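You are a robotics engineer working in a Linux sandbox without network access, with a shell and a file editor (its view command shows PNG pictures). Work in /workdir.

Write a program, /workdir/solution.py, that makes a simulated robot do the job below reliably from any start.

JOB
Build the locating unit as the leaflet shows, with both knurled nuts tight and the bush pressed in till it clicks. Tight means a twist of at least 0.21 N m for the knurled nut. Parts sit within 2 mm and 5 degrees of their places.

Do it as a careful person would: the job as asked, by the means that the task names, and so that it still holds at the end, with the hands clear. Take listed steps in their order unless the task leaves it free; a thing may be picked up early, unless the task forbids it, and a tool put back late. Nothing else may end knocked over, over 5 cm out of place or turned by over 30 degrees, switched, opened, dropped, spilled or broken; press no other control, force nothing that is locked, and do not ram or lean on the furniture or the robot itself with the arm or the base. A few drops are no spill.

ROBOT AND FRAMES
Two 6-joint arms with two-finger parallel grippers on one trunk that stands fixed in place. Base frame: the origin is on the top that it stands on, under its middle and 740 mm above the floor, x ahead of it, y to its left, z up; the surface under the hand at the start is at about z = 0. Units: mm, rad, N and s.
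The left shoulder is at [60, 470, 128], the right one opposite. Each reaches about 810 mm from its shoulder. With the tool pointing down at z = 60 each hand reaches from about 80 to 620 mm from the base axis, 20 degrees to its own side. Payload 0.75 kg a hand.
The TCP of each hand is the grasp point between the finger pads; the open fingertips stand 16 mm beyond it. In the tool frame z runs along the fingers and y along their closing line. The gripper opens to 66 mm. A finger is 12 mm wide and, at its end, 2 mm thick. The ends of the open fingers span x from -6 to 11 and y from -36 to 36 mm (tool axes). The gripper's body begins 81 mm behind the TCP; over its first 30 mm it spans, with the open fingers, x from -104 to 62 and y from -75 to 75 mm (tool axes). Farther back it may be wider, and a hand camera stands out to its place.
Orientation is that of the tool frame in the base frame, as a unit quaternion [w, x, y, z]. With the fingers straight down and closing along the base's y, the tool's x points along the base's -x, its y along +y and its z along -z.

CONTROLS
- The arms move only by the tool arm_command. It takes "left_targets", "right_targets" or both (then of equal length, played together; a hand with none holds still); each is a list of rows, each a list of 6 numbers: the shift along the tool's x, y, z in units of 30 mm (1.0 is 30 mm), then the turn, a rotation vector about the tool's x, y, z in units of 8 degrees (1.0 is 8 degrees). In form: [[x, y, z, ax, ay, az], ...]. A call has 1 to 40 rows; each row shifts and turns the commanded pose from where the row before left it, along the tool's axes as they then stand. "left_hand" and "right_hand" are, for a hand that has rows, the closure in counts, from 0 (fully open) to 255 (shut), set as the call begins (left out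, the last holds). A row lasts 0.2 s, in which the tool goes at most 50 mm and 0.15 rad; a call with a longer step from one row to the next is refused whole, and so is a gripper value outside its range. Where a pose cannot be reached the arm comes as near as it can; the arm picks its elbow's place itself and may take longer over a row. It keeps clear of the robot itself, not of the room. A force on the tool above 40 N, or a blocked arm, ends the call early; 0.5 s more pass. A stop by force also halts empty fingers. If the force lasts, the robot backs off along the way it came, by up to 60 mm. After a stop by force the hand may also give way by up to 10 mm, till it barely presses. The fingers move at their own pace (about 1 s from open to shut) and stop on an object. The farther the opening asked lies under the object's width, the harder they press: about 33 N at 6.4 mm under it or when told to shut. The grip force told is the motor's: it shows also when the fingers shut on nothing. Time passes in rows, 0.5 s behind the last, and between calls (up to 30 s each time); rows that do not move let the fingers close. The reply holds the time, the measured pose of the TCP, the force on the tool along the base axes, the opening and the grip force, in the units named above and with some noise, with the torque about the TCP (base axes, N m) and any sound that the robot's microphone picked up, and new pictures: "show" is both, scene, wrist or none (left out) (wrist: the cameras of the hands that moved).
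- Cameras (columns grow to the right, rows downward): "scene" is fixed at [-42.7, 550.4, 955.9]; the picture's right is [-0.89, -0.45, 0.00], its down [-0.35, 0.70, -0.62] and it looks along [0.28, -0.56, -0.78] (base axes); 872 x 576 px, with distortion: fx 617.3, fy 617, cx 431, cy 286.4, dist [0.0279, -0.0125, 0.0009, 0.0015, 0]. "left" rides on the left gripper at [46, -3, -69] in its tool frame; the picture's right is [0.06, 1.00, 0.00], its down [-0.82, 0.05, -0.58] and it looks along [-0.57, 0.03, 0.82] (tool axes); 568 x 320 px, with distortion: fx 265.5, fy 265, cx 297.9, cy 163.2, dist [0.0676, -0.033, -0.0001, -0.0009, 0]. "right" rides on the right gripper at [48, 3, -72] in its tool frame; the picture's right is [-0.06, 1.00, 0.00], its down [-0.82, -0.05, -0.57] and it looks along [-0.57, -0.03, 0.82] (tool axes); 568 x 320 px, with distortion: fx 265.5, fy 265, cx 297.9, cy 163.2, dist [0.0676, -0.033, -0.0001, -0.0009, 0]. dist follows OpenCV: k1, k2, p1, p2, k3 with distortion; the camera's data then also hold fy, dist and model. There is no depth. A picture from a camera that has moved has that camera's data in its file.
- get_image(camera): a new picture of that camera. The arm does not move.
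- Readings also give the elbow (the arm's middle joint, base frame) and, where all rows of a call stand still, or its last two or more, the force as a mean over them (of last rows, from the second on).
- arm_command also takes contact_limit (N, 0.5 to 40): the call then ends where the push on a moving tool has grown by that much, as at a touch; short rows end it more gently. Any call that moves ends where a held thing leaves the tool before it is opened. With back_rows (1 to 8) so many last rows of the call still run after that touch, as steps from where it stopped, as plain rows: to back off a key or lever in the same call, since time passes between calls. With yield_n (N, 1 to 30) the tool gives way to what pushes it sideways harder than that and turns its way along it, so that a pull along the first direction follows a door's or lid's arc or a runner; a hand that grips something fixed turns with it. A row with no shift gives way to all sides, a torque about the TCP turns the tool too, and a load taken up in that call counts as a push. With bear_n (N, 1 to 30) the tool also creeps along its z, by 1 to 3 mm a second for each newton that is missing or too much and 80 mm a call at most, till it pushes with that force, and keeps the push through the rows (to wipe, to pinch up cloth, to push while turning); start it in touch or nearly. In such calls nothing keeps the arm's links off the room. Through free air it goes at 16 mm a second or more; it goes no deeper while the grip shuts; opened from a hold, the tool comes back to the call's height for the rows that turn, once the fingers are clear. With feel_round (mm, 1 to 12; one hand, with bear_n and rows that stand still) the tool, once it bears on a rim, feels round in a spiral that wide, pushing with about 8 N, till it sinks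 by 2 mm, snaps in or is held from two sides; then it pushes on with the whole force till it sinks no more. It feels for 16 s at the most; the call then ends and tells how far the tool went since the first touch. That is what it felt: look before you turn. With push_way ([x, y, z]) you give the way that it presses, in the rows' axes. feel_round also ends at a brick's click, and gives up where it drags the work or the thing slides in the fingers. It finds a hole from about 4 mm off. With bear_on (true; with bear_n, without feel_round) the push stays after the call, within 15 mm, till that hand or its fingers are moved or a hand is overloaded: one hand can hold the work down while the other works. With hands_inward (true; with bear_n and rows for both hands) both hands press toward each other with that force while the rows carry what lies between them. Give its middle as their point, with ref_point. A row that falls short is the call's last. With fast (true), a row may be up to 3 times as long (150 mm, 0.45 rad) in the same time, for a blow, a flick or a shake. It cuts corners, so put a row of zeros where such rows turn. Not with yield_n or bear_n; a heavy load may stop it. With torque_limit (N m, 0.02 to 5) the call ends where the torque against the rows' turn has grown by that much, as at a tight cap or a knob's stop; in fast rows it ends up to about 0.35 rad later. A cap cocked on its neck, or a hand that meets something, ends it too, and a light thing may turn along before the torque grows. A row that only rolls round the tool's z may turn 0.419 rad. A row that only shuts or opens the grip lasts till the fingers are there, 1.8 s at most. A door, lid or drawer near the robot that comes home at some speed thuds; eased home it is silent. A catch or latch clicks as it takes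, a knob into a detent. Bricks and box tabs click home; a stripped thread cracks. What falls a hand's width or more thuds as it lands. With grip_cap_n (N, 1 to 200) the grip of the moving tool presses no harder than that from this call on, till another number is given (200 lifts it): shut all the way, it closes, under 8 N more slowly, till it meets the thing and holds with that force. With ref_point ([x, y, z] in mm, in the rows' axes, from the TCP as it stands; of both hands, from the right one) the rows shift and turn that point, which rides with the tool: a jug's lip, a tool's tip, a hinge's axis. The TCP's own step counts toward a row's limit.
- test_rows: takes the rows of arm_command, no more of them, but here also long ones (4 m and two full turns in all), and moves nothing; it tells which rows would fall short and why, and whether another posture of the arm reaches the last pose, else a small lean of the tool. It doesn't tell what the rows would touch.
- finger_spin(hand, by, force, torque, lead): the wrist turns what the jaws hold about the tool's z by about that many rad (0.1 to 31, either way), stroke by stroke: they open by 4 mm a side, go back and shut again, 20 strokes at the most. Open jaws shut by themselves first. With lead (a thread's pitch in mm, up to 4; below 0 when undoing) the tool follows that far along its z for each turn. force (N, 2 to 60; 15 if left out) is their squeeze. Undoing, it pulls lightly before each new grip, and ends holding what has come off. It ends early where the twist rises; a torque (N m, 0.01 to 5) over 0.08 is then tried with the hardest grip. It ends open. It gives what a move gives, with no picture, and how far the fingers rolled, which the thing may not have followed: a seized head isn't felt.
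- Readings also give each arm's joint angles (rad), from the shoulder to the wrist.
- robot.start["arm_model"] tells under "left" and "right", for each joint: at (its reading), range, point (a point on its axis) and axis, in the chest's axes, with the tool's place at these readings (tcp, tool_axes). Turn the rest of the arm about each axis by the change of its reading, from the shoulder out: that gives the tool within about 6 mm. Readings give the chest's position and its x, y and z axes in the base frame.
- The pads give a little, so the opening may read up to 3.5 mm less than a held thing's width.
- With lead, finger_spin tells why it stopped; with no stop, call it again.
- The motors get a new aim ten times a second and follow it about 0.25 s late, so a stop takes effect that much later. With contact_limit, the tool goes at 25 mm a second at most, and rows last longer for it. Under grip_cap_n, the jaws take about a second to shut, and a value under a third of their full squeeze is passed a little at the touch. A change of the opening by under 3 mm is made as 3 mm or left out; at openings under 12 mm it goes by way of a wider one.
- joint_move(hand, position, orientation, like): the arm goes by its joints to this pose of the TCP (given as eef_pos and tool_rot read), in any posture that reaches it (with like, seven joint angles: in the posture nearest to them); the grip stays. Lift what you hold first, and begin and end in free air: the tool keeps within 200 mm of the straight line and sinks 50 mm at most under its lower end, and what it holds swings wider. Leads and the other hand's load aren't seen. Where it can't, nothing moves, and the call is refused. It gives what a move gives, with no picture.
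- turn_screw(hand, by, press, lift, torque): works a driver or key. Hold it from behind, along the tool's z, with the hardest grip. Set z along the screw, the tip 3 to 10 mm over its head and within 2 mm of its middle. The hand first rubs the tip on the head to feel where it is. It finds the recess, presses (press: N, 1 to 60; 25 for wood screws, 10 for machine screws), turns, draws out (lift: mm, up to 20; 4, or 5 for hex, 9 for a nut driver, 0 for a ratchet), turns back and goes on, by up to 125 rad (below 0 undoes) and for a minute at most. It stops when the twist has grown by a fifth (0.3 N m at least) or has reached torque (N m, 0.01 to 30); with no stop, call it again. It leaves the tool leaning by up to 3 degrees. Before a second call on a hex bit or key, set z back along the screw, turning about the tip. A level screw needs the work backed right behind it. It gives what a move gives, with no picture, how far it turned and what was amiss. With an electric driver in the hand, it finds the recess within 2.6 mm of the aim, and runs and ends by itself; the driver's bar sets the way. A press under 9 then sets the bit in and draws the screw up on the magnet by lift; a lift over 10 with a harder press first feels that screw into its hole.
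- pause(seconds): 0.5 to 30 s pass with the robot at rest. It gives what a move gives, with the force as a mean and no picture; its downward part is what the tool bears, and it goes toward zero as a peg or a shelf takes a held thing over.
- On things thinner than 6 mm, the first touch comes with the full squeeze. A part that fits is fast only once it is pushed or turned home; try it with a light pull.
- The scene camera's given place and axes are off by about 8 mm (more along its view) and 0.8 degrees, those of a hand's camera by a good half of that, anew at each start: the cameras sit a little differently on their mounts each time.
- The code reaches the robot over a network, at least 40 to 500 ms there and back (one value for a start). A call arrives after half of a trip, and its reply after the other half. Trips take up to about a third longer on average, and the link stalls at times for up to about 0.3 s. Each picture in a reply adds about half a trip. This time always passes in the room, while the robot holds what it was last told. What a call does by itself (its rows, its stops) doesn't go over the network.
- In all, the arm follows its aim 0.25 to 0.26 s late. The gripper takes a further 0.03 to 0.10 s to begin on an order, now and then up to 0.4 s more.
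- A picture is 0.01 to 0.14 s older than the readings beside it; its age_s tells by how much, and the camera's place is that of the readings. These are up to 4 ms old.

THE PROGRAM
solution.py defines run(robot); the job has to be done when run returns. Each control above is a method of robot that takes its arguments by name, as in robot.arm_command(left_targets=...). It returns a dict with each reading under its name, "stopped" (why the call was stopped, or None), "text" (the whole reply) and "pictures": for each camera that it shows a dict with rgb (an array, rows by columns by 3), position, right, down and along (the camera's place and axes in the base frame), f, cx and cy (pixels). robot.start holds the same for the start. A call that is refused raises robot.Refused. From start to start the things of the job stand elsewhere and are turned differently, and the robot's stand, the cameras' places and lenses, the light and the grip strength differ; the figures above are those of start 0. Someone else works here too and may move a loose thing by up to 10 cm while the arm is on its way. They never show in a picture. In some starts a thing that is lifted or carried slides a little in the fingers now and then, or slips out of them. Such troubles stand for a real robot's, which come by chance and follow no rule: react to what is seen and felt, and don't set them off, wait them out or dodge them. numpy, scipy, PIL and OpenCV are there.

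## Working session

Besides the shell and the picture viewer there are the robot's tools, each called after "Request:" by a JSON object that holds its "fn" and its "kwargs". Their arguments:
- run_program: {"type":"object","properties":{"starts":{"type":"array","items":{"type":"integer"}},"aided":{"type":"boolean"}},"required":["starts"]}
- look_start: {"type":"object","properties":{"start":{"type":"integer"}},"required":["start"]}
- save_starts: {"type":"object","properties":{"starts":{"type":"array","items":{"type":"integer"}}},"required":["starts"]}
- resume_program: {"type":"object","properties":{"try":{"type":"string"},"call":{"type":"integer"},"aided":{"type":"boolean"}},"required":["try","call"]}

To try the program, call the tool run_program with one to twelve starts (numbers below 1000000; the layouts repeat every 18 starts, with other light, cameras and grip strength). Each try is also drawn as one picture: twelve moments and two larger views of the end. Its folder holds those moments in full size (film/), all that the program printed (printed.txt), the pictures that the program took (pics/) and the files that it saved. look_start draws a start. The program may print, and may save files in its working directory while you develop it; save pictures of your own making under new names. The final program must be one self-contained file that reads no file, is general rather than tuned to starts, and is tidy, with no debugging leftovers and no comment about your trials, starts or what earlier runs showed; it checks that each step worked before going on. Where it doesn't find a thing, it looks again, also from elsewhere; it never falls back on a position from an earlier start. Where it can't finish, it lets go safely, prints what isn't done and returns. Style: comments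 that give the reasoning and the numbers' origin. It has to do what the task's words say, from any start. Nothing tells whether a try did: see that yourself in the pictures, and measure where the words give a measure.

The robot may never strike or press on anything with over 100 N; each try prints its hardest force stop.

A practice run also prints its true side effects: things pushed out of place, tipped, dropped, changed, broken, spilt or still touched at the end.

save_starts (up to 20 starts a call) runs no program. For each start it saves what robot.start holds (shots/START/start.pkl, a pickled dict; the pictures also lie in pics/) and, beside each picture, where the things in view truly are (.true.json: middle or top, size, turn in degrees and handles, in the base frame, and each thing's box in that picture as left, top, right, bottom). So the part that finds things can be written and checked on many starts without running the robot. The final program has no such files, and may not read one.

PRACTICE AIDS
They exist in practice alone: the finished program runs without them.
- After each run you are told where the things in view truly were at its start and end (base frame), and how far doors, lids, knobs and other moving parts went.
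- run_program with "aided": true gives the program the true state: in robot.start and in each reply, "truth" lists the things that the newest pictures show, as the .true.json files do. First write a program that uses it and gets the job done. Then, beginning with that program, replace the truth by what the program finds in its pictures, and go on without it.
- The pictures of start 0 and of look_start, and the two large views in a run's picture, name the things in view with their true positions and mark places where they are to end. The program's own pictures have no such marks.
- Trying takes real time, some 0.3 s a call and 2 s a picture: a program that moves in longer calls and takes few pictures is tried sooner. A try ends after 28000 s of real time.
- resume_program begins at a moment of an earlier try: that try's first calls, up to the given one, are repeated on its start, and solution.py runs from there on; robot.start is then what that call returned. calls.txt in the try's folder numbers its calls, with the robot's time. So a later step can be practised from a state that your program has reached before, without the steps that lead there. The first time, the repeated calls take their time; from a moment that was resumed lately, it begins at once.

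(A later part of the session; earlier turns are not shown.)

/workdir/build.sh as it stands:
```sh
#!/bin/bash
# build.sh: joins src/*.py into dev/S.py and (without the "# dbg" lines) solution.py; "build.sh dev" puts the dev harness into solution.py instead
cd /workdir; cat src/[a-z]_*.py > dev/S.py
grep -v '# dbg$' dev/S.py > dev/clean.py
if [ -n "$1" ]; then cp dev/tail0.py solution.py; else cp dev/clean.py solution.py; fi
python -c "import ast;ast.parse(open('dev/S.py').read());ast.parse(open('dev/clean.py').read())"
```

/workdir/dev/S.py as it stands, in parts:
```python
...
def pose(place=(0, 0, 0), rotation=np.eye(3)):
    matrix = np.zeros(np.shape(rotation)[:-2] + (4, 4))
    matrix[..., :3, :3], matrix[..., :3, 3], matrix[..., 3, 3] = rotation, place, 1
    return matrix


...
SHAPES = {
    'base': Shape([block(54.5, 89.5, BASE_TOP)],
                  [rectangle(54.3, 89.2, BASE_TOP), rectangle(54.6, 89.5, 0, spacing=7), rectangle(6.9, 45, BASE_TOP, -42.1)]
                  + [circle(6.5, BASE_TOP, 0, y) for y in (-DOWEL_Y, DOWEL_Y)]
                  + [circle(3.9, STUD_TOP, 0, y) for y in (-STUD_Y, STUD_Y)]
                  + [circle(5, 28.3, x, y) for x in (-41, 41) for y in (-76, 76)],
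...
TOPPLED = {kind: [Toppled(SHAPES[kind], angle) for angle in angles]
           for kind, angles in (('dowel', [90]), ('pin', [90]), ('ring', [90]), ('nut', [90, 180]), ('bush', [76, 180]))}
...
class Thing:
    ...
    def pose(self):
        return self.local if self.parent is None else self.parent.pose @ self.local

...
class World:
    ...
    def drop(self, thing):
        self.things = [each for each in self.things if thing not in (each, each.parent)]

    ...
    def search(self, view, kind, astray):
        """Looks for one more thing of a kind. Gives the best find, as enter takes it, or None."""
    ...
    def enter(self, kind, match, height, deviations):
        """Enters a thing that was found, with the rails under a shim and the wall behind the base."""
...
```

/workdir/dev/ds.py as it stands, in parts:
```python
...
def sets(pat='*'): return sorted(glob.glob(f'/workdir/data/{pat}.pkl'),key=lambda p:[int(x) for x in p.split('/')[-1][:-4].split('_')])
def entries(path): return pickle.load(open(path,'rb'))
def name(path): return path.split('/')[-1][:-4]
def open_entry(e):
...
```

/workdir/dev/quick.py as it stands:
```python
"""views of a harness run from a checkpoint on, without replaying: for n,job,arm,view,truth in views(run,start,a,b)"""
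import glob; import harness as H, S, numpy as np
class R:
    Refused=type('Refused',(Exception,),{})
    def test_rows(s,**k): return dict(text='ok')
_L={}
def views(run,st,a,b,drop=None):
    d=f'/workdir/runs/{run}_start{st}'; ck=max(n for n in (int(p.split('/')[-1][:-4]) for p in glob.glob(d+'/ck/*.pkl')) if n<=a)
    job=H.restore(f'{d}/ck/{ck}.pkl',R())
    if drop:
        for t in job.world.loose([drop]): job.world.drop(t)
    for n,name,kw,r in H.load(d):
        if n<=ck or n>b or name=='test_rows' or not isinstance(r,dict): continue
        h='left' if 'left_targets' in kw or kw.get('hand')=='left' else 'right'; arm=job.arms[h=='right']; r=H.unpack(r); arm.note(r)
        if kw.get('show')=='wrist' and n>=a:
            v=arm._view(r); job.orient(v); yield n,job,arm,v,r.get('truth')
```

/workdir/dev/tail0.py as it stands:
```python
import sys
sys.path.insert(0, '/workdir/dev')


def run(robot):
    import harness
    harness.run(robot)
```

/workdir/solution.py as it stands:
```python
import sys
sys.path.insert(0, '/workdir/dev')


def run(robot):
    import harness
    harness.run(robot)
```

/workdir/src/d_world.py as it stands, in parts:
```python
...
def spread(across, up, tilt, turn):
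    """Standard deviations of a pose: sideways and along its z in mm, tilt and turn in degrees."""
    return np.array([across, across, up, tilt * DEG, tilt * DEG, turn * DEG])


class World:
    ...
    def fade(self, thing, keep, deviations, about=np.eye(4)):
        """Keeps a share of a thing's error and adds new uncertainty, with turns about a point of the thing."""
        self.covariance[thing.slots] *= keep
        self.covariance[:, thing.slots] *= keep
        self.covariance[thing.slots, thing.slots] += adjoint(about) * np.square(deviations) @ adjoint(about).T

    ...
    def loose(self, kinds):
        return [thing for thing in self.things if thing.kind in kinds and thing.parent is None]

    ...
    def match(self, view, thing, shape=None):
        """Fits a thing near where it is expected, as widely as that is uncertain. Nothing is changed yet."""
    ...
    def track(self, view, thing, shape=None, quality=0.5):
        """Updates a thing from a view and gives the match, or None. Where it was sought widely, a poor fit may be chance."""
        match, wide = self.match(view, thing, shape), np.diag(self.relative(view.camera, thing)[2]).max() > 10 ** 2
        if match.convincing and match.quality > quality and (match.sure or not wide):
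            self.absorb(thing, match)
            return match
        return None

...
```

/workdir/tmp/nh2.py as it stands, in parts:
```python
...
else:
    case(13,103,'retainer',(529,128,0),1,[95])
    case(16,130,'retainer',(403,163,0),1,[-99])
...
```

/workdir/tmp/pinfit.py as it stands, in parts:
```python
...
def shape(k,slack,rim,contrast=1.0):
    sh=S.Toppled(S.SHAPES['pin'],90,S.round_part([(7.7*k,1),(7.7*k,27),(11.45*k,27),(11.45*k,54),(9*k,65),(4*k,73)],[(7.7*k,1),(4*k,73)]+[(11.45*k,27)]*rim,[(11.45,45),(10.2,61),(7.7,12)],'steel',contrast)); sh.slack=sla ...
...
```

```bash
cd /workdir && ls data | tr '\n' ' '; ls runs | tr '\n' ' ' | cut -c1-3000; echo; cat tmp/flip3.py; cat tmp/pinfit.py; sed -n 50,135p src/d_world.py
```

```text
014_1.pkl 014_10.pkl 014_11.pkl 014_12.pkl 014_13.pkl 014_3.pkl 014_4.pkl 014_5.pkl 014_6.pkl 014_7.pkl 014_8.pkl 014_9.pkl 017_18.pkl 017_19.pkl 017_22.pkl 017_23.pkl 017_24.pkl 017_25.pkl 017_26.pkl 017_27.pkl 017_28.pkl 017_30.pkl 017_31.pkl 017_32.pkl 018_21.pkl 018_28.pkl 018_30.pkl 018_35.pkl 021_40.pkl 021_47.pkl 021_48.pkl 021_49.pkl 021_50.pkl 021_51.pkl 021_52.pkl 021_53.pkl 021_54.pkl 021_55.pkl 021_56.pkl 021_57.pkl 022_68.pkl 025_87.pkl 002_start1 003_start0 004_start4 005_start13 005_start16 005_start6 006_start13 007_start13 008_start13 009_start9 010_start0 010_start2 011_start0 011_start2 012_start0 013_start0 014_S.py 014_start1 014_start10 014_start11 014_start12 014_start13 014_start3 014_start4 014_start5 014_start6 014_start7 014_start8 014_start9 015_start0 015_start1 015_start3 015_start4 015_start5 016_S.py 016_start1 016_start10 016_start11 016_start14 016_start15 016_start16 016_start17 016_start2 016_start3 016_start5 016_start6 016_start9 017_S.py 017_cfg.py 017_start18 017_start19 017_start22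 017_start23 017_start24 017_start25 017_start26 017_start27 017_start28 017_start30 017_start31 017_start32 018_S.py 018_cfg.py 018_start19 018_start20 018_start21 018_start23 018_start24 018_start27 018_start28 018_start29 018_start30 018_start33 018_start34 018_start35 019_S.py 019_cfg.py 019_start36 019_start37 019_start38 019_start39 019_start40 019_start41 019_start42 019_start43 019_start44 019_start45 019_start46 019_start47 020_S.py 020_cfg.py 020_start40 021_S.py 021_cfg.py 021_start40 021_start47 021_start48 021_start49 021_start50 021_start51 021_start52 021_start53 021_start54 021_start55 021_start56 021_start57 022_S.py 022_cfg.py 022_start51 022_start58 022_start59 022_start60 022_start61 022_start62 022_start63 022_start64 022_start65 022_start66 022_start67 022_start68 023_S.py 023_cfg.py 023_start69 023_start70 023_start71 023_start72 023_start73 023_start74 023_start75 023_start76 023_start77 023_start78 023_start79 023_start80 024_start53 025_S.py 025_cfg.py 025_start81 025_start82 025_start83 025_start84 025_start85 025_start86 025_start87 025_start88 025_start89 025_start90 025_start91 025_start92 026_S.py 026_cfg.py 026_start10 026_start11 026_start12 026_start13 026_start14 026_start15 026_start16 026_start17 026_start6 026_start7 026_start8 026_start9 

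from ds import *
V=[]
for p in sets('017_*'):
  for e in entries(p):
    if e['step']!='nut' or not e['phase'].endswith('take') or name(p)=='017_26': continue
    W,arm,view=open_entry(e)
    if arm.held: continue
    part=min(W.loose(['nut']),key=lambda t:np.linalg.norm(t.pose[:2,3]-arm.tool.pose[:2,3])); W.fade(part,1,S.spread(1,0,0,1)); V.append((W,view,part))
print(len(V))
for h in(5.5,6,6.5,7):
    sh=S.round_part([(10,0),(10,h),(15.05,h),(15.05,20)],[(5.4,0),(9.8,0),(15,h),(14.7,20),(5.4,20)],[(8,0),(12.5,h),(15.1,13),(10,20)],'black')
    M=[W.match(v,p,sh) for W,v,p in V]; F=[W.match(v,p,S.Toppled(sh,180)) for W,v,p in V]
    d=np.array([a.merit-b.merit for a,b in zip(M,F)])
    print(h,np.mean([m.merit for m in M]).round(3),np.mean([m.strain for m in M]).round(2),np.sort(d)[:5].round(2))
import S,numpy as np,pickle,sys
D=[pickle.loads(b) for b in pickle.load(open('/workdir/tmp/pins.pkl','rb'))]
def shape(k,slack,rim,contrast=1.0):
    sh=S.Toppled(S.SHAPES['pin'],90,S.round_part([(7.7*k,1),(7.7*k,27),(11.45*k,27),(11.45*k,54),(9*k,65),(4*k,73)],[(7.7*k,1),(4*k,73)]+[(11.45*k,27)]*rim,[(11.45,45),(10.2,61),(7.7,12)],'steel',contrast)); sh.slack=slack; return sh
def ev(sh):
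    q=[]
    for st,n,xy,yaw,W,v in D:
        best=None
        for y in (yaw,yaw+180):
            start=S.inverse(v.camera.pose)@S.pose((*xy,0),S.rot_z(y*S.DEG)); cov=W._covariance_at(v.camera,v.camera.pose@start)+np.diag(S.RESTING**2)
            start=S.best_shifts(v,sh,[start],S.inverse(v.camera.pose)[:3,:2].T,16)[0][1]
            m=S.Match(v,sh,start,start,cov,W.solids(v.camera.pose),6)
            if best is None or m.merit>best.merit: best=m; other=m if best is None else None
        if best.seen>0.6: q.append((best.quality,best.rims,best.colour,W._is_find('pin',best)))
    q=np.array(q); return f'n {len(q)} q {np.percentile(q[:,0],[10,50]).round(2)} rims {np.percentile(q[:,1],[10,50]).round(2)} col {np.percentile(q[:,2],[10,50]).round(2)} finds {q[:,3].mean():.2f}'
if sys.argv[1]=='a':
    print('plain',ev(S.TOPPLED['pin'][0]))
    for k in(.75,.82,.89): print(k,1.0,ev(shape(k,1.0,0)),flush=True)
else:
    for k in(.75,.82,.89): print(k,1.6,ev(shape(k,1.6,0)),flush=True)
    print(.82,1.6,'c.7',ev(shape(.82,1.6,0,.7)))
    # What no number of edges makes up for: a model's small errors and the lens's.
    FIT_FLOOR = np.diag(spread(0.12, 0.2, 0.12, 0.08) ** 2)

    def __init__(self):
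        self.things, self.covariance = [], np.zeros((0, 0))
        self.wood, self.bare = {}, np.zeros(GRID.shape[:2], bool)

    def put(self, thing, local, deviations, parent=None):
        """Enters a thing, or forgets what was known of it."""
        if thing.slots is None:
            thing.slots = slice(len(self.covariance), len(self.covariance) + 6)
            self.covariance = np.pad(self.covariance, (0, 6))
        if thing not in self.things:
            self.things.append(thing)
        thing.local, thing.parent = local, parent
        self.fade(thing, 0, deviations)
        return thing

    def fade(self, thing, keep, deviations, about=np.eye(4)):
        """Keeps a share of a thing's error and adds new uncertainty, with turns about a point of the thing."""
        self.covariance[thing.slots] *= keep
        self.covariance[:, thing.slots] *= keep
        self.covariance[thing.slots, thing.slots] += adjoint(about) * np.square(deviations) @ adjoint(about).T

    def drop(self, thing):
        self.things = [each for each in self.things if thing not in (each, each.parent)]

    def all(self, kind):
        return [thing for thing in self.things if thing.kind == kind]

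    def loose(self, kinds):
        return [thing for thing in self.things if thing.kind in kinds and thing.parent is None]

    def solids(self, frame=np.eye(4), without=()):
        into = inverse(frame)
        placed = [(into @ thing.pose, thing.shape.solids) for thing in self.things if thing not in without]
        return Solids([(where @ middle, half, is_round) for where, solids in placed + [(into, STAND)]
                       for middle, half, is_round in solids])

    def relative(self, camera, thing):
        """A thing's pose in a camera, how it depends on the filter's values, and its covariance."""
        jacobian = np.zeros((6, len(self.covariance)))
        for link, sign in ((thing, 1), (camera, -1)):
            while link is not None:
                jacobian[:, link.slots] += sign * link.twists()
                link = link.parent
        jacobian = adjoint(inverse(thing.pose)) @ jacobian
        return inverse(camera.pose) @ thing.pose, jacobian, jacobian @ self.covariance @ jacobian.T + self.FIT_FLOOR

    def absorb(self, thing, match):
        """The filter's update, repeated because the first corrections of the joints are large."""
        soften = np.linalg.inv(np.eye(6) + match.information @ self.FIT_FLOOR)
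        information, pull = soften @ match.information, soften @ match.pull
        total = np.zeros(len(self.covariance))
        for _ in range(3):
            expected, jacobian, _ = self.relative(match.view.camera, thing)
            shared = self.covariance @ jacobian.T
            gain = shared @ np.linalg.inv(np.eye(6) + information @ jacobian @ shared)
            step = gain @ (pull - information @ (between(match.pose, expected) - jacobian @ total)) - total
            total += step
            for each in self.things:
                each.correct(step[each.slots])
        self.covariance = self.covariance - gain @ information @ shared.T
        self.covariance = (self.covariance + self.covariance.T) / 2

    def view(self, picture, camera):
        """Prepares a picture. Colours are judged against the wood in each camera's first, wide picture."""
        view = View(picture, camera)
        if camera not in self.wood:
            tints = view.tints[view.valid > 0]
            wooden = (tints[:, 0] > 0.1) & (tints[:, 0] < 0.5) & (tints[:, 1] < -0.18) & (tints[:, 1] > -0.7) & (tints[:, 2] > 4.2)
            self.wood[camera] = np.median(tints[wooden if wooden.any() else ~wooden], axis=0)
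        view.wood = self.wood[camera]
        return view

    def match(self, view, thing, shape=None):
        """Fits a thing near where it is expected, as widely as that is uncertain. Nothing is changed yet."""
        shape = shape or thing.shape
        expected, _, covariance = self.relative(view.camera, thing)
        others = self.solids(view.camera.pose, without=[thing])
        pixel = max(expected[2, 3], 50) / view.focal[0]
        deviations = np.sqrt(np.diag(covariance))
        radius = min(3 * deviations[:2].max(), 120)
        swing = 2.5 * deviations[5] if shape.period else 0
        starts = [expected]
        if radius + swing * shape.radius > 6 * pixel and expected[2, 3] > 50:
```

```bash
cd /workdir && cat src/e_arm.py
```

```text
# ---------------------------------------------------------------------------------------------- moving an arm

ROW = np.repeat([30, 8 * DEG], 3)    # the units of arm_command's rows


class Trouble(Exception):
    """A step can't go on as planned, but may be tried again."""


class Stuck(Exception):
    """The job can't be finished."""


def quaternion_matrix(q):
    w, axis = q[0], np.array(q[1:], float)
    return cv2.Rodrigues(unit(axis) * 2 * np.arctan2(np.linalg.norm(axis), w))[0]


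def camera_pose(picture):
    u, _, v = np.linalg.svd(np.array([picture['right'], picture['down'], picture['along']]).T)
    return pose(picture['position'], u @ v)


def gripper_points(width):
    """Points on the gripper (tool frame) and the room that each needs. The fingertips' corners come first."""
    points = []
    # The fingers taper: their depth, their span in x, and their inner and outer faces from the opening.
    for z, low, high, inner, outer in ((15.5, -6, 9, 0, 2.5), (8, -6, 11, 0, 5.5), (0, -7, 12, 1, 9), (-9, -10, 14, 2, 13),
                                       (-18, -13, 16, 3, 18), (-30, -18, 22, 4, 30), (-45, -22, 25, 6, 40), (-62, -24, 25, 6, 42)):
        points += [(x, side * (width / 2 + y), z, 0 if z > -20 else 4)
                   for side in (-1, 1) for y in (inner, outer) for x in (low, (low + high) / 2, high)]
    points += [(x, y, -81, 10) for x in (-28, 0, 28) for y in np.linspace(-75, 75, 9)]
    points += [(x, y, -71, 10) for x in (42, 60) for y in (-18, 0, 18)]
    points += [(x, y, -94, 10) for x in (-104, -85, -65, -45) for y in (-20, 0, 20)]
    points += [(x, 0, z, 35) for x, z in ((-85, -120), (-40, -130), (30, -115), (0, -160), (0, -200))]
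    return np.array(points, float)


# With the elbow straighter than this, the joints' friction alone reads as 30 N and nears the robot's force stop.
BENT = 0.78


def ease(hand, q):
    """How far joint readings are from the nearest limit, in rad; below zero they are out of bounds.

    The ranges are those of arm_model, less a margin for friction. The elbow must stay bent, the wrist off
    its singular straight, and the robot refuses to swing an arm more than 77 degrees toward its mast.
    """
    waist = (-75.5 * DEG, 1.2) if hand == 'left' else (-1.2, 75.5 * DEG)
    low, high = np.array([waist, (-1.6, 1.17), (0.55, 2.9), (-2.0, 2.0), (0.3, 2.12), (-2.97, 2.97)]).T
    return np.minimum(q - low, high - q).min(-1)


class Arm:
    """Moves one arm to true poses and keeps its part of the filter up to date."""

    # What the joint offsets leave unexplained; it changes over some 150 mm of travel.
    SLACK = spread(0.4, 0.5, 0.12, 0.12)

    def __init__(self, robot, world, hand):
        self.robot, self.world, self.hand = robot, world, hand
        self.joints = world.put(Joints(hand), np.eye(4), np.array([2, 2, 2, 3, 3, 5]) * DEG)
        self.tool = world.put(Thing(), np.eye(4), self.SLACK, self.joints)
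        mount = inverse(self._read_pose(robot.start)) @ camera_pose(robot.start['pictures'][hand])
        self.camera = world.put(Thing(), mount, spread(4.5, 9, 0.45, 0.45), self.tool)
        self.joints.reading = joints_for(hand, self._read_pose(robot.start))
        self.held, self.grip, self.heard, self.moves = None, None, '', 0
        self.tried = []    # tool poses that have failed in the present step
        self.note(robot.start)
        self._lose_track()

    def _read_pose(self, reply):
        return pose(reply[self.hand + '_eef_pos'], quaternion_matrix(reply[self.hand + '_tool_rot']))

    def note(self, reply):
        """Takes in a reply's readings."""
        reading = joints_for(self.hand, self._read_pose(reply))
        way = np.abs(reading - self.joints.reading) @ (450, 450, 300, 150, 150, 50) / 150
        keep = np.exp(-way / 2)
        self.tool.local = moved(np.eye(4), keep * between(np.eye(4), self.tool.local))
        self.world.fade(self.tool, keep, np.sqrt(1 - keep ** 2) * self.SLACK)
        self.world.fade(self.joints, 1, np.full(6, 0.02 * DEG * np.sqrt(way)))
        self.joints.reading, self.reply, self.width = reading, reply, reply[self.hand + '_width']
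        self.heard += str(reply.get('heard') or '')
        self.moves += 1

    def _lose_track(self):
        """Rows add to the commanded pose, which can't be read; some calls change it by an unknown amount."""
        self.goal, self.command, self.on_track = self.joints.reading, self._read_pose(self.reply), False
        self.way, self.bias = np.zeros(6), self._friction(self.goal)[0]

    def regain_track(self):
        """A joint move to where the arm is sets the commanded pose outright. For free air only."""
        if not self.on_track:
            place, rotation = (list(self.reply[self.hand + name]) for name in ('_eef_pos', '_tool_rot'))
            like = list(self.reply[self.hand + '_joint angles'])
            try:
                reply = self.robot.joint_move(hand=self.hand, position=place, orientation=rotation, like=like)
            except self.robot.Refused:
                return
            self._lose_track()
            self.on_track = not reply['stopped']
            self.note(reply)

    def reading_for(self, tool):
        return (joints_for(self.hand, tool @ inverse(self.tool.local)) - self.joints.offsets + np.pi) % (2 * np.pi) - np.pi

    def pose_at(self, reading):
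        return forward(self.hand, reading + self.joints.offsets) @ self.tool.local

    @property
    def aim(self):
        """Where the tool is meant to be."""
        return self.pose_at(self.goal)

    @property
    def holding(self):
        """The pads give by up to 3.5 mm; fingers that are closer than that have lost their part."""
        return -5 < self.width - self.grip.width < 2

    def _friction(self, q):
        """How far each joint sags under gravity, and how far friction makes it trail; fitted to test moves."""
        _, points, tool = links(self.hand, q)
        elbow, wrist, hand = (np.hypot(*(p - SHOULDER[self.hand])[:2]) for p in (points[2], points[3], tool[:3, 3] - 100 * tool[:3, 2]))
        moment = 9.81e-3 * (0.5 * elbow * np.sign(q[1] + ELBOW_OFFSET) + 0.5 * wrist + 0.9 * hand)
        return np.array([0, 3.2 * moment, 6, 0, 3, 0]) * 1e-3, np.array([2.5, 1.9 * moment + 4.5, 6.5, 3, 3, 3]) * 1e-3

    def follow(self, path, opening=None, look=False, **options):
        """Leads the joints through a list of readings, a row or more for each. Gives a view if asked."""
        commands = []
        for q in path:
            self.way = np.where(abs(q - self.goal) > 4e-4, np.sign(q - self.goal), self.way)
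            sag, trail = self._friction(q)
            self.goal = q
            commands.append(q - sag + self.way * trail + self.bias)
        rows, last = [], joints_for(self.hand, self.command)
        for q in commands:
            # A row that only rolls the wrist may be nearly three times as long as another.
            most = 0.41 if abs(q - last)[:5].max() < 1e-7 else 0.14
            # A nearly straight elbow has to move slowly, or its drag reads as a force that stops the arm.
            slow = abs(q - last)[2] / 0.025 if min(q[2], last[2]) < BENT + 0.3 else 0
            for count in itertools.count(int(max(abs(q - last).max() / 0.41, slow)) + 1):
                poses = [self.command] + [forward(self.hand, last + (q - last) * (i + 1) / count) for i in range(count)]
                steps = np.array([between(a, b) for a, b in zip(poses, poses[1:])])
                if np.linalg.norm(steps[:, :3], axis=1).max() < 40 and np.linalg.norm(steps[:, 3:], axis=1).max() < most:
                    break
            rows += (steps / ROW).round(6).tolist()
            self.command, last = poses[-1], q
        rows += [[0.0] * 6] * (2 if look else 1)
        if opening is not None:
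            options[self.hand + '_hand'] = int(np.clip(round(255 * (1 - opening / 66.4)), 0, 255))
        for first in range(0, len(rows), 40):
            show = 'wrist' if look and first + 40 >= len(rows) else 'none'
            try:
                reply = self.robot.arm_command(**{self.hand + '_targets': rows[first:first + 40]}, show=show, **options)
            except self.robot.Refused as refusal:
                reply = dict(self.reply, stopped=str(refusal))
            self.note(reply)
            if reply['stopped'] or 'out of reach' in reply['text']:
                self._lose_track()
                raise Trouble(f"the {self.hand} arm was stopped: {reply['stopped'] or 'out of reach'}")
        return self._view(reply) if look else None

    def _view(self, reply):
        return self.mask(self.world.view(reply['pictures'][self.hand], self.camera))

    def mask(self, view, outline_only=False):
        return view.without_fingers(inverse(self.camera.local), self.width, outline_only)

    def find_fingers(self, view):
        """Corrects the camera's mount on the fingers and masks them anew. Only a clean fit counts, as they have inner edges too."""
        self.world.track(view.variant(valid=view.frame), self.tool, fingers(self.width), quality=0.87)
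        return self.mask(view)

    def look(self):
        return self.follow([], look=True)

    def line(self, start, end, step):
        """Readings along a straight line between two tool poses."""
        twist = between(start, end)
        count = int(max(np.linalg.norm(twist[:3]), 300 * np.linalg.norm(twist[3:])) / step) + 1
        return [self.reading_for(moved(start, twist * (i + 1) / count)) for i in range(count)]

    def glide(self, target, step=3, **options):
        return self.follow(self.line(self.aim, target, step), **options)

    def approach(self, target, beyond=0, **options):
        """Comes down on a pose from 14 mm over it, and on by so much.

        Where a joint sticks depends on how it came, so each is brought in over a fresh stroke and always the
        same way; the error that is left then repeats itself and can be taken out.
        """
        over = self.reading_for(raised(target, 14))
        run_up = np.where(self.reading_for(target) - over < -2e-3, -1, 1) * np.array([6, 0, 0, 12, 0, 12]) * 1e-3
        path = self.line(self.aim, self.pose_at(over - run_up), 15) + [over - run_up, over - run_up / 2, over]
        return self.follow(path + self.line(raised(target, 14), raised(target, -beyond), 3.5), **options)

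    def learn(self):
        """Takes out most of the error that the last move in free air has left; the rest of it is chance."""
        self.bias = self.bias + 0.7 * np.clip(self.goal - self.joints.reading, -0.025, 0.025)

    def relax(self, tool):
        """Aims at a pose with no allowance for friction: the joints stay put, and give way alike to all sides."""
        self.goal = np.r_[self.reading_for(tool)[:5], self.goal[5]]
        self.way[:5] = 0

    def roll(self, angle, wait, **options):
        """Rolls the wrist to a reading, after some rows in which the fingers can move."""
        angles = np.linspace(self.goal[5], angle, int(abs(angle - self.goal[5]) / 0.4) + 2)[1:]
        return self.follow([self.goal] * wait + [np.r_[self.goal[:5], each] for each in angles], **options)

    @property
    def twist(self):
        """The torque against a clockwise roll. It comes from the roll's own motor, which has little friction."""
        return -np.dot(self.reply[self.hand + '_wrist_torque'], self._read_pose(self.reply)[:3, 2])

    def room(self, tool, width, solids, cargo=None):
        """The least free room around the gripper, and around what it holds, at a pose."""
        points = gripper_points(width) if cargo is None else np.vstack([gripper_points(width), cargo])
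        places = apply(tool, points[:, :3])
        return (np.minimum(solids.distance(places), places[:, 2] + 2) - points[:, 3]).min()

    def near_turret(self, tool):
        """The robot refuses no pose farther than this from the arm's foot; that was mapped with test_rows."""
        return np.linalg.norm(tool[:2, 3] - SHOULDER[self.hand][:2]) < 225 and tool[2, 3] < 135

    def admits(self, tool):
        """Whether the robot lets the hand come down to a pose, with 6 mm to spare toward the turret."""
        if not self.near_turret(tool):
            return True
        nearer = pose(6 * unit((SHOULDER[self.hand] - tool[:3, 3]) * (1, 1, 0))) @ tool
        over, *down = (self.reading_for(raised(nearer, up)) for up in (130, 45, -3))
        poses = [forward(self.hand, q) for q in [*np.linspace(joints_for(self.hand, self.command), over, 6), *down]]
        rows = [(between(a, b) / ROW).round(6).tolist() for a, b in zip(poses, poses[1:])]
        try:
            return 'fall short' not in self.robot.test_rows(**{self.hand + '_targets': rows})['text']
        except self.robot.Refused:
            return False

    def within_reach(self, tool):
        """The pose itself, or the same place with the tool leaning out as far as keeps the elbow bent."""
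        out = tool[:2, 3] - SHOULDER[self.hand][:2]
        for lean in np.arange(0, 50, 2) * DEG:
            leant = pose(tool[:3, 3], cv2.Rodrigues(np.r_[unit(out)[::-1] * (1, -1), 0] * lean)[0] @ tool[:3, :3])
            reading = self.reading_for(leant)
            if reading[2] > BENT - 0.08 and reading[4] < 2.1:
                break
        return leant

    def upright_path(self, tool, height):
        """Readings from a pose straight up to a height."""
        rises = np.linspace(0, max(height - tool[2, 3], 0), int(max(height - tool[2, 3], 0) / 18) + 2)
        return [self.reading_for(self.within_reach(raised(tool, rise))) for rise in rises]

    def travel(self, target, **options):
        """Goes up, across and down to a pose, at the lowest height that keeps well clear of everything."""
        solids, cargo = self.world.solids(without=[self.held]), None
        if self.held:
            edges = apply(self.held.local, self.held.shape.fixed_edges[::4, :3])
            cargo = np.c_[edges, np.zeros(len(edges))]
        width, routes = max(self.width, options.get('opening', 0)), []
        for height, tuck in itertools.product((0, 110, 140, 170, 200, 240, 290), (0, 0.5)):
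            up, down = self.upright_path(self.aim, height), self.upright_path(target, height)[::-1]
            # Tucking the arm in on the way takes the hand past the leaflet.
            count = int((abs(down[0] - up[-1]) * (500, 500, 400, 250, 250, 240)).max() / 30) + 2
            shares = np.linspace(0, 1, count)[:, None]
            across = up[-1] + shares * (down[0] - up[-1]) + tuck * np.sin(np.pi * shares) * (0, -0.6, 0.6, 0, 0, 0)
            finer = np.vstack([across, (across[1:] + across[:-1]) / 2])
            path = up + list(across[1:-1]) + down
            tools = [self.pose_at(q) for q in finer]
            if ease(self.hand, np.array(path)).min() > min(ease(self.hand, self.goal), 0) - 0.03 and not any(map(self.near_turret, tools)):
                routes.append((min(self.room(tool, width, solids, cargo) for tool in tools), path))
                if routes[-1][0] > 18:
                    break
        room, path = max(routes, key=lambda route: route[0], default=(0, None))
        if room < 4:
            raise Trouble(f'the {self.hand} arm has no free way')
        self.bias = np.zeros(6)
        return self.follow([q for before, q in zip([self.goal] + path, path) if abs(q - before).max() > 1e-4], **options)

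    def park(self):
        """Out to the arm's own side, clear of the other arm."""
        side = 1 if self.hand == 'left' else -1
        target = pose(SHOULDER[self.hand] + (210, side * 110, 200), rot_z(side * 0.48) @ DOWN)
        if np.linalg.norm(self.aim[:3, 3] - target[:3, 3]) > 40:
            self.travel(target)

    def viewpoints(self, target, distance, tilt, turn, leeway=40):
        """Tool poses that show a place over the fingertips, the best first.

        They keep near a distance, a tilt from straight above and a turn of the hand, the last within its leeway.
        """
        options = np.array(list(itertools.product(range(-leeway, leeway + 1, 20), (0, 12, 24), range(-30, 36, 5), (0, 35, 70))))
        turns, tilts, leans, farther = options[np.argsort(abs(options) @ (1 / 40, 1 / 10, 1 / 15, 1 / 30), kind='stable')].T
        out = heading(np.array(target[:2]) - SHOULDER[self.hand][:2])
        # The line of sight that passes over the fingertips lies 19 degrees off the tool's axis.
        rotations = rot_z(out) @ rot_y(-leans * DEG) @ rot_z((turn + turns) * DEG) @ rot_y((19 - tilt - tilts) * DEG) @ DOWN
        ahead = self.camera.local[:3, 3] + np.outer(distance + farther, rot_y(-19 * DEG)[:, 2])
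        tools = pose(target - np.einsum('nij,nj->ni', rotations, ahead), rotations)
        readings, solids = self.reading_for(tools), self.world.solids(without=[self.held])
        return (tool for tool in tools[(ease(self.hand, readings) > 0.03) & (readings[:, 2] > BENT)]
                if not self.near_turret(tool) and self.room(tool, 66, solids) > 25)
```

```bash
cd /workdir && export OMP_NUM_THREADS=1 OPENBLAS_NUM_THREADS=1; export PYTHONPATH=$PYTHONPATH:/workdir/dev; ./build.sh dev; cat > tmp/ro.py <<'E'
from ds import *
import sys
out=[]
for p in sets('*')[int(sys.argv[1])::2]:
  for e in entries(p):
    if e['step']!='retainer' or not e['phase'].endswith('take'): continue
    try: W,arm,view=open_entry(e)
    except Exception as x: print('skip',name(p),repr(x)[:60]); continue
    if arm.held or not W.loose(['retainer']): continue
    part=W.loose(['retainer'])[0]; W.fade(part,1,S.spread(1,0,0,1))
    a=W.match(view,part); b=W.match(view,part,S.TOPPLED['retainer'][-1])
    out.append((a.merit-b.merit,name(p),e['n'] if 'n' in e else 0,a.merit,a.quality,a.colour,b.merit,b.quality,b.colour,b.convincing))
out.sort()
print(len(out),'flagged',sum(o[0]<-0.02 and o[-1] for o in out),'convincing',sum(o[-1] for o in out))
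for o in out[:8]: print([round(float(x),2) if not isinstance(x,(str,bool)) else x for x in o])
E
(timeout 280 python tmp/ro.py 0 > tmp/o1.txt 2>&1 &) ; timeout 280 python tmp/ro.py 1; sleep 3; cat tmp/o1.txt
```

```text
34 flagged 0 convincing 12
[0.07, '018_28', 166.0, 0.89, 0.9, 1.0, 0.81, 0.83, 1.0, 1.0]
[0.08, '021_57', 169.0, 0.79, 0.81, 1.0, 0.7, 0.81, 0.76, 1.0]
[0.15, '017_27', 171.0, 0.84, 0.85, 1.0, 0.69, 0.78, 0.83, 1.0]
[0.17, '017_27', 170.0, 0.84, 0.84, 1.0, 0.67, 0.88, 0.58, 1.0]
[0.17, '018_28', 165.0, 0.84, 0.85, 1.0, 0.67, 0.8, 0.73, 1.0]
[0.2, '014_7', 135.0, 0.81, 0.82, 1.0, 0.62, 0.75, 0.72, 1.0]
[0.21, '021_47', 207.0, 0.77, 0.78, 1.0, 0.56, 0.81, 0.45, 1.0]
[0.22, '017_32', 151.0, 0.84, 0.85, 0.99, 0.62, 0.81, 0.57, 1.0]
34 flagged 0 convincing 5
[0.08, '017_28', 164.0, 0.89, 0.89, 1.0, 0.81, 0.83, 1.0, 1.0]
[0.11, '017_28', 163.0, 0.84, 0.85, 1.0, 0.73, 0.78, 0.93, 1.0]
[0.22, '022_68', 154.0, 0.83, 0.85, 0.98, 0.61, 0.78, 0.62, 1.0]
[0.24, '018_30', 167.0, 0.86, 0.87, 1.0, 0.62, 0.81, 0.56, 1.0]
[0.25, '021_50', 165.0, 0.88, 0.89, 0.99, 0.63, 0.81, 0.61, 1.0]
[0.3, '014_8', 147.0, 0.76, 0.78, 0.96, 0.46, 0.84, 0.12, False]
[0.32, '018_30', 166.0, 0.92, 0.93, 0.99, 0.59, 0.89, 0.38, False]
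[0.33, '018_30', 151.0, 0.77, 0.8, 0.97, 0.44, 0.77, 0.18, False]
```

```bash
cd /workdir && export OMP_NUM_THREADS=1 OPENBLAS_NUM_THREADS=1; export PYTHONPATH=$PYTHONPATH:/workdir/dev; for s in 13 16 7; do echo "== $s"; grep -n "FORCED\|found retainer\|found riser\|checkpoint\|ZOO" runs/026_start$s/verbose.txt | cut -c1-200 | head -24; done; cat dev/ovs.py; cat dev/cfg_drops.py
```

```text
== 13
11:[42 192s]     found riser [ 255. -114.   -0.] up 1.0 aslant False q 0.96 r 0.96 c 1.00 seen 0.65 d 277
12:[42 192s]     found retainer [423. 108.  -0.] up 1.0 aslant False q 0.89 r 0.89 c 0.90 seen 0.95 d 438
22:[59 288s] == checkpoint bush
24:[71 318s] FORCED DROP bush row 3 of 19 at [387.3, -259.8, 121.5] [([378.0, -302.0, 31.0], 106.0, 0, [22.0, 39.0])]
28:[85 356s] ZOO OK bush calls 26 dropped [([339.0, -50.0, 119.0], 165.0, 1, [110.0, 128.0])]
29:[91 370s] == checkpoint retainer
31:[103 404s] FORCED DROP retainer row 13 of 30 at [348.1, 11.4, 163.1] [([524.0, 135.0, 7.0], 95.0, 180, [0.0, 14.0])]
33:[107 414s]     found retainer [529. 128.  -0.] up 1.0 aslant False q 0.67 r 0.67 c 1.00 seen 0.92 d 307
37:[117 442s] ZOO OK retainer calls 26 dropped [([340.0, -47.0, 120.0], 90.0, 179, [111.0, 128.0])]
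38:[123 458s] == checkpoint riser
41:[135 491s] FORCED DROP riser row 5 of 18 at [283.0, -109.4, 169.4] [([254.0, -111.0, 15.0], -71.0, 0, [0.0, 30.0])]
43:[139 498s]     found riser [ 261. -146.   -0.] up 1.0 aslant False q 0.92 r 0.92 c 1.00 seen 0.81 d 286
45:[149 522s] ZOO OK riser calls 26 dropped [([254.0, -111.0, 15.0], -71.0, 0, [0.0, 30.0])]
46:[155 538s] == checkpoint bush
48:[166 564s] FORCED DROP bush row 2 of 22 at [431.6, -51.0, 87.2] [([458.0, -59.0, 9.0], -165.0, 0, [0.0, 17.0])]
52:[180 606s] ZOO OK bush calls 25 dropped [([458.0, -59.0, 9.0], -165.0, 0, [0.0, 17.0])]
53:[186 621s] == checkpoint ring
56:[197 649s] FORCED DROP ring row 7 of 15 at [383.2, -160.7, 157.6] [([548.0, -342.0, 6.0], 135.0, 0, [0.0, 12.0])]
60:[211 684s] ZOO OK ring calls 25 dropped [([548.0, -342.0, 6.0], 135.0, 0, [0.0, 12.0])]
61:[217 699s] == checkpoint pin
64:[228 722s] FORCED DROP pin row 9 of 24 at [273.5, -94.9, 166.8] [([171.0, -232.0, 37.0], -140.0, 0, [0.0, 74.0])]
68:[242 767s] ZOO OK pin calls 25 dropped [([171.0, -232.0, 37.0], -140.0, 0, [0.0, 74.0])]
69:[247 781s] == checkpoint bush
71:[258 810s] FORCED DROP bush row 11 of 22 at [380.2, -44.9, 116.0] [([458.0, -59.0, 9.0], -165.0, 0, [0.0, 17.0])]
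== 16
11:[32 152s]     found retainer [397. 145.   0.] up 1.0 aslant False q 0.79 r 0.79 c 0.91 seen 0.83 d 284
13:[34 161s]     found riser [180. 227.  -0.] up 1.0 aslant False q 0.84 r 0.84 c 0.52 seen 0.62 d 272
22:[68 348s] == checkpoint bush
25:[79 374s] FORCED DROP bush row 12 of 36 at [246.7, -66.0, 167.5] [([255.0, -133.0, 31.0], -15.0, 180, [22.0, 39.0])]
31:[112 516s] ZOO OK bush calls 44 dropped [([286.0, 101.0, 118.0], 135.0, 1, [109.0, 127.0])]
32:[119 538s] == checkpoint retainer
35:[130 563s] FORCED DROP retainer row 2 of 10 at [304.2, 182.7, 128.9] [([400.0, 166.0, 7.0], -99.0, 180, [0.0, 14.0])]
37:[134 570s]     found retainer [403. 163.  -0.] up 1.0 aslant False q 0.69 r 0.69 c 1.00 seen 1.00 d 355
41:[148 605s]     found retainer [410. 162.   0.] up 1.0 aslant False q 0.68 r 0.68 c 1.00 seen 1.00 d 315
44:[158 636s] ZOO OK retainer calls 39 dropped [([288.0, 101.0, 123.0], 90.0, 179, [115.0, 131.0])]
46:[164 649s] == checkpoint riser
49:[175 676s] FORCED DROP riser row 9 of 20 at [212.8, 217.9, 145.6] [([176.0, 230.0, 15.0], -149.0, 0, [0.0, 30.0])]
51:[179 682s]     found riser [190. 228.  -3.] up 1.0 aslant True q 0.99 r 0.99 c 0.70 seen 0.87 d 299
55:[193 712s]     found riser [200. 261.  -0.] up 1.0 aslant False q 0.98 r 0.98 c 0.94 seen 0.87 d 299
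57:[203 738s] ZOO OK riser calls 39 dropped [([176.0, 230.0, 15.0], -149.0, 0, [0.0, 30.0])]
58:[210 760s] == checkpoint bush
62:[224 800s] FORCED DROP bush row 7 of 27 at [165.9, 158.8, 119.5] [([156.0, 113.0, 12.0], -73.0, 77, [-9.0, 33.0])]
70:[255 893s] ZOO OK bush calls 45 dropped [([156.0, 113.0, 12.0], -73.0, 77, [-9.0, 33.0])]
71:[262 915s] == checkpoint ring
73:[337 953s] FORCED DROP ring row 2 of 40 at [225.3, -403.3, 125.3] [([221.0, -406.0, 6.0], 167.0, 0, [0.0, 12.0])]
77:[403 1005s] ZOO OK ring calls 141 dropped [([221.0, -406.0, 6.0], 167.0, 0, [0.0, 12.0])]
78:[409 1021s] == checkpoint pin
80:[421 1055s] FORCED DROP pin row 4 of 17 at [252.7, 21.5, 133.3] [([248.0, -10.0, 37.0], 156.0, 0, [0.0, 74.0])]
82:[424 1060s] ZOO FAIL pin call limit of the harness [([248.0, -10.0, 37.0], 156.0, 0, [0.0, 74.0])]
== 7
11:[35 178s]     found riser [226. 152.  -0.] up 1.0 aslant False q 0.97 r 0.97 c 1.00 seen 0.92 d 427
14:[38 194s]     found retainer [449. 140.   0.] up 1.0 aslant False q 0.87 r 0.87 c 0.90 seen 1.00 d 325
22:[50 259s] == checkpoint bush
24:[62 292s] FORCED DROP bush row 2 of 17 at [423.1, -228.3, 114.1] [([425.0, -289.0, 34.0], 63.0, 78, [16.0, 53.0])]
28:[80 361s] ZOO OK bush calls 30 dropped [([341.0, -51.0, 117.0], -105.0, 1, [108.0, 126.0])]
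29:[86 380s] == checkpoint retainer
31:[98 416s] FORCED DROP retainer row 3 of 40 at [413.4, 120.0, 102.1] [([419.0, 128.0, 7.0], -104.0, 0, [0.0, 14.0])]
33:[102 424s]     found retainer [420. 131.   0.] up 1.0 aslant False q 0.86 r 0.86 c 0.88 seen 1.00 d 309
35:[112 462s] ZOO OK retainer calls 26 dropped [([339.0, -49.0, 127.0], 90.0, 1, [119.0, 135.0])]
36:[118 480s] == checkpoint riser
39:[129 507s] FORCED DROP riser row 9 of 25 at [311.3, 6.7, 165.3] [([245.0, 74.0, 20.0], 55.0, 90, [0.0, 40.0])]
44:[260 1282s]     found riser [259.  69.  -7.] up 1.0 aslant True q 0.79 r 0.79 c 0.61 seen 0.67 d 443
46:[263 1301s] ZOO FAIL riser a riser was not found [([245.0, 74.0, 20.0], 55.0, 90, [0.0, 40.0])]
47:[265 1305s] == checkpoint bush
50:[279 1354s] FORCED DROP bush row 12 of 28 at [230.0, -60.4, 83.6] [([207.0, -59.0, 13.0], -104.0, 76, [-3.0, 28.0])]
56:[309 1452s] ZOO OK bush calls 44 dropped [([340.0, -50.0, 117.0], -167.0, 1, [108.0, 126.0])]
57:[315 1472s] == checkpoint ring
59:[326 1499s] FORCED DROP ring row 7 of 20 at [270.6, -16.1, 104.3] [([244.0, -2.0, 6.0], 51.0, 0, [0.0, 12.0])]
63:[340 1543s] ZOO OK ring calls 25 dropped [([340.0, -49.0, 120.0], 71.0, 0, [114.0, 126.0])]
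65:[345 1557s] ZOO recover the right arm was stopped: stopped in row 1 (right hand): the force on the tool passed its limit at 40 N (the readings are from after the stop); the commanded pose is now th
66:[348 1562s] == checkpoint pin
68:[359 1587s] FORCED DROP pin row 5 of 13 at [365.1, -68.1, 160.2] [([369.0, -74.0, 61.0], 17.0, 0, [24.0, 98.0])]
72:[373 1636s] ZOO OK pin calls 25 dropped [([339.0, -49.0, 158.0], 27.0, 0, [121.0, 195.0])]
73:[378 1651s] == checkpoint bush
import sys,glob; sys.path.insert(0,'/workdir/dev')
from dbg import *
# ovs.py RUN start:n start:n ... [s=scale] [c=cols] [crop=x0,y0,x1,y1 in picture px]
o=dict(a.split('=') for a in sys.argv if '=' in a); A=[a for a in sys.argv[1:] if '=' not in a]; ims=[]
for a in A[1:]:
    st,n,*cr=a.split(':'); n=min((int(f[-8:-4]) for f in glob.glob(f'/workdir/runs/{A[0]}_start{st}/ov/*.jpg')),key=lambda k:abs(k-int(n)+.1)); im=cv2.imread(f'/workdir/runs/{A[0]}_start{st}/ov/{int(n):04d}.jpg')[:,:,::-1]
    if cr or 'crop' in o:
        x0,y0,x1,y1=[2*int(x) for x in (cr[0] if cr else o['crop']).split(',')]; im=im[y0:y1,x0:x1]
    im=im.copy(); im[:30,:150]//=3; cv2.putText(im,f'{st}:{n}',(4,24),0,.8,(255,255,0),2)
    s=float(o.get('s',.6)); ims.append(cv2.resize(im,None,fx=s,fy=s,interpolation=cv2.INTER_AREA if s<1 else cv2.INTER_CUBIC))
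montage(ims,int(o.get('c',2)),'/workdir/tmp/a.png')
import S, numpy as np, traceback
RESUME=None   # path of a checkpoint
UPTO=99
def DROPS(start): return 0.1    # chance of a forced drop in a carry
def MAXCALLS(start): return 800
def install(H):
    use=S.Bench.use
    def _use(s,arm):
        if H.G['n']>MAXCALLS(H.G.get('start')): raise S.Stuck('call limit of the harness')
        return use(s,arm)
    S.Bench.use=_use
    do=S.Job.do
    def _do(s,step):
        H.checkpoint(step.kind); do(s,step)
        t=min(H.truth_of(step.kind),key=lambda t:np.linalg.norm(np.array(t[0][:2])-step.part.pose[:2,3]),default=None)
        H.print('   TRUTH',step.kind,t,'seat',s.seat(step)[:3,3].round(1))
    S.Job.do=_do
class Dropper:
    """opens the fingers at a random row of a carry"""
    def __init__(s,H,robot,p): s.H,s.r,s.p,s.rng=H,robot,p,np.random.default_rng(H.G['start']); s.start,s.Refused=robot.start,robot.Refused
    def __getattr__(s,n): return getattr(s.r,n)
    def __reduce__(s): return (type(None),())
    def arm_command(s,**k):
        h='left' if 'left_targets' in k else 'right'; job=s.H.G['job']; arm=job.arms[h=='right']; rows=k[h+'_targets']
        if arm.held and len(rows)>17 and k['show']=='wrist' and s.rng.random()<s.p:
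            n=int(s.rng.integers(2,len(rows)-3)); s.r.arm_command(**{h+'_targets':rows[:n]},show='none')
            s.r.arm_command(**{h+'_targets':rows[n:n+2],h+'_hand':int(max(0,255*(1-(arm.width+7)/66.4)))},show='none')
            r=s.r.arm_command(**{h+'_targets':[[0]*6],h+'_hand':255},show='wrist')
            s.H.print('FORCED DROP',arm.held.kind,'row',n,'of',len(rows),'at',r[h+'_eef_pos'],s.H.truth_of(arm.held.kind))
            return dict(r,stopped='forced drop')
        return s.r.arm_command(**k)
def main(H,robot):
    if DROPS(H.G['start']): robot=Dropper(H,robot,DROPS(H.G['start']))
    job=H.restore(RESUME,robot) if RESUME else S.Job(robot)
    try:
        if RESUME: H.G['n']=int(RESUME.split('/')[-1][:-4])
        else: job.prepare(); H.report(job,H.G['start']); H.print('prepared at %.0f s'%H.G['t'],job.missing(S.WANTED))
        for step in job.steps[:UPTO]:
            if not step.done: job.do(step)
        H.checkpoint('end'); H.print('ALL DONE at %.0f s'%H.G['t'])
    except (S.Trouble,S.Stuck) as e: H.print('STOPPED',e)
    job.leave()
```

```bash
cd /workdir && export OMP_NUM_THREADS=1 OPENBLAS_NUM_THREADS=1; export PYTHONPATH=$PYTHONPATH:/workdir/dev; cat > tmp/ro2.py <<'E'
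import S,numpy as np,sys,time
from quick import *
def go(st,a,b,kind):
    for n,job,arm,v,T in views('026',st,a,b,drop=kind):
        W=job.world; t0=time.time()
        f=W.search(v,kind,True)
        if f:
            m=f[0]; p=v.camera.pose@m.pose
            print(st,n,'find',p[:3,3].round(),m.shape.own[2,:3].round(1),'q %.2f c %.2f merit %.2f'%(m.quality,m.colour,m.merit),'aslant',f[2] is S.ASLANT,'%.1fs'%(time.time()-t0))
            if kind=='retainer':
                th=W.enter(kind,*f); th.shape=S.SHAPES[kind]; W.fade(th,1,S.spread(1,0,0,1))
                a_=W.match(v,th); b_=W.match(v,th,S.TOPPLED[kind][-1]); print('     upright %.2f q %.2f flipped %.2f q %.2f c %.2f'%(a_.merit,a_.quality,b_.merit,b_.quality,b_.colour)); W.drop(th)
        else: print(st,n,'none','%.1fs'%(time.time()-t0))
if sys.argv[1]=='a':
    go(13,107,110,'retainer'); go(16,134,137,'retainer'); go(16,148,151,'retainer'); go(7,102,105,'retainer')
else:
    go(7,133,142,'riser'); go(13,139,142,'riser'); go(16,179,182,'riser')
E
(timeout 280 python tmp/ro2.py b > tmp/o1.txt 2>&1 &) ; timeout 280 python tmp/ro2.py a; sleep 8; cat tmp/o1.txt
```

```text
13 107 find [529. 128.   0.] [-0.  0. -1.] q 0.91 c 1.00 merit 0.90 aslant False 1.1s
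     upright 0.66 q 0.66 flipped 0.90 q 0.91 c 1.00
13 108 find [529. 127.   1.] [-0.  0. -1.] q 0.94 c 1.00 merit 0.93 aslant False 1.3s
     upright 0.65 q 0.65 flipped 0.92 q 0.93 c 1.00
13 109 find [529. 127.   2.] [-0.  0. -1.] q 0.85 c 0.98 merit 0.82 aslant False 0.6s
     upright 0.52 q 0.54 flipped 0.84 q 0.85 c 0.98
13 110 find [529. 128.   0.] [-0.  0. -1.] q 0.90 c 0.88 merit 0.84 aslant False 0.3s
     upright 0.50 q 0.54 flipped 0.84 q 0.90 c 0.88
16 134 find [403. 163.   0.] [-0.  0. -1.] q 0.92 c 1.00 merit 0.91 aslant False 1.1s
     upright 0.69 q 0.69 flipped 0.91 q 0.91 c 1.00
16 135 find [403. 162.  -1.] [-0.  0. -1.] q 0.91 c 1.00 merit 0.90 aslant False 1.3s
     upright 0.67 q 0.68 flipped 0.89 q 0.90 c 1.00
16 136 find [403. 163.   0.] [-0.  0. -1.] q 0.81 c 0.95 merit 0.77 aslant False 1.7s
     upright 0.54 q 0.56 flipped 0.79 q 0.83 c 0.94
16 137 find [403. 163.   0.] [-0.  0. -1.] q 0.76 c 1.00 merit 0.75 aslant False 0.8s
     upright 0.50 q 0.52 flipped 0.79 q 0.80 c 1.00
16 148 find [410. 162.   0.] [-0.  0. -1.] q 0.91 c 1.00 merit 0.90 aslant False 1.7s
     upright 0.67 q 0.67 flipped 0.90 q 0.91 c 1.00
16 149 find [410. 161.  -0.] [-0.  0. -1.] q 0.88 c 1.00 merit 0.87 aslant False 0.9s
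     upright 0.65 q 0.66 flipped 0.87 q 0.88 c 1.00
16 150 find [410. 162.   0.] [-0.  0. -1.] q 0.76 c 1.00 merit 0.74 aslant False 1.3s
     upright 0.53 q 0.54 flipped 0.74 q 0.75 c 1.00
16 151 find [410. 160.   1.] [-0.  0. -1.] q 0.84 c 1.00 merit 0.82 aslant False 0.5s
     upright 0.57 q 0.59 flipped 0.82 q 0.83 c 1.00
7 102 find [421. 131.   0.] [0. 0. 1.] q 0.87 c 0.88 merit 0.81 aslant False 1.2s
     upright 0.81 q 0.86 flipped 0.39 q 0.80 c 0.00
7 103 find [421. 132.   0.] [0. 0. 1.] q 0.91 c 0.99 merit 0.90 aslant False 1.6s
     upright 0.91 q 0.92 flipped 0.49 q 0.91 c 0.10
7 104 find [420. 131.   1.] [0. 0. 1.] q 0.87 c 0.97 merit 0.84 aslant False 1.0s
     upright 0.87 q 0.90 flipped 0.55 q 0.82 c 0.41
7 105 find [420. 132.   0.] [0. 0. 1.] q 0.84 c 1.00 merit 0.83 aslant False 1.0s
     upright 0.84 q 0.84 flipped 0.67 q 0.77 c 0.79
7 133 none 0.3s
7 134 find [247.  75.  -0.] [-0.  1.  0.] q 0.88 c 0.94 merit 0.85 aslant False 0.3s
7 135 none 0.3s
7 136 find [247.  75.  -0.] [-0.  1.  0.] q 0.91 c 0.92 merit 0.86 aslant False 0.6s
7 137 none 0.2s
7 138 none 0.2s
7 140 none 0.0s
7 142 none 0.0s
13 139 find [ 261. -146.   -1.] [0. 0. 1.] q 0.93 c 1.00 merit 0.91 aslant False 0.4s
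13 140 find [ 260. -146.   -0.] [0. 0. 1.] q 0.96 c 1.00 merit 0.95 aslant False 0.4s
13 141 find [ 260. -146.   -1.] [0. 0. 1.] q 0.99 c 1.00 merit 0.98 aslant False 0.5s
13 142 find [ 260. -146.   -1.] [0. 0. 1.] q 1.00 c 1.00 merit 0.97 aslant False 0.5s
16 179 find [190. 228.  -3.] [0. 0. 1.] q 0.99 c 0.70 merit 0.83 aslant True 0.4s
16 180 find [191. 232.  -1.] [0. 0. 1.] q 1.00 c 1.00 merit 0.99 aslant False 0.4s
16 181 find [191. 232.  -1.] [0. 0. 1.] q 1.00 c 1.00 merit 0.98 aslant False 0.4s
16 182 find [191. 231.  -1.] [0. 0. 1.] q 1.00 c 1.00 merit 0.98 aslant False 0.5s
```

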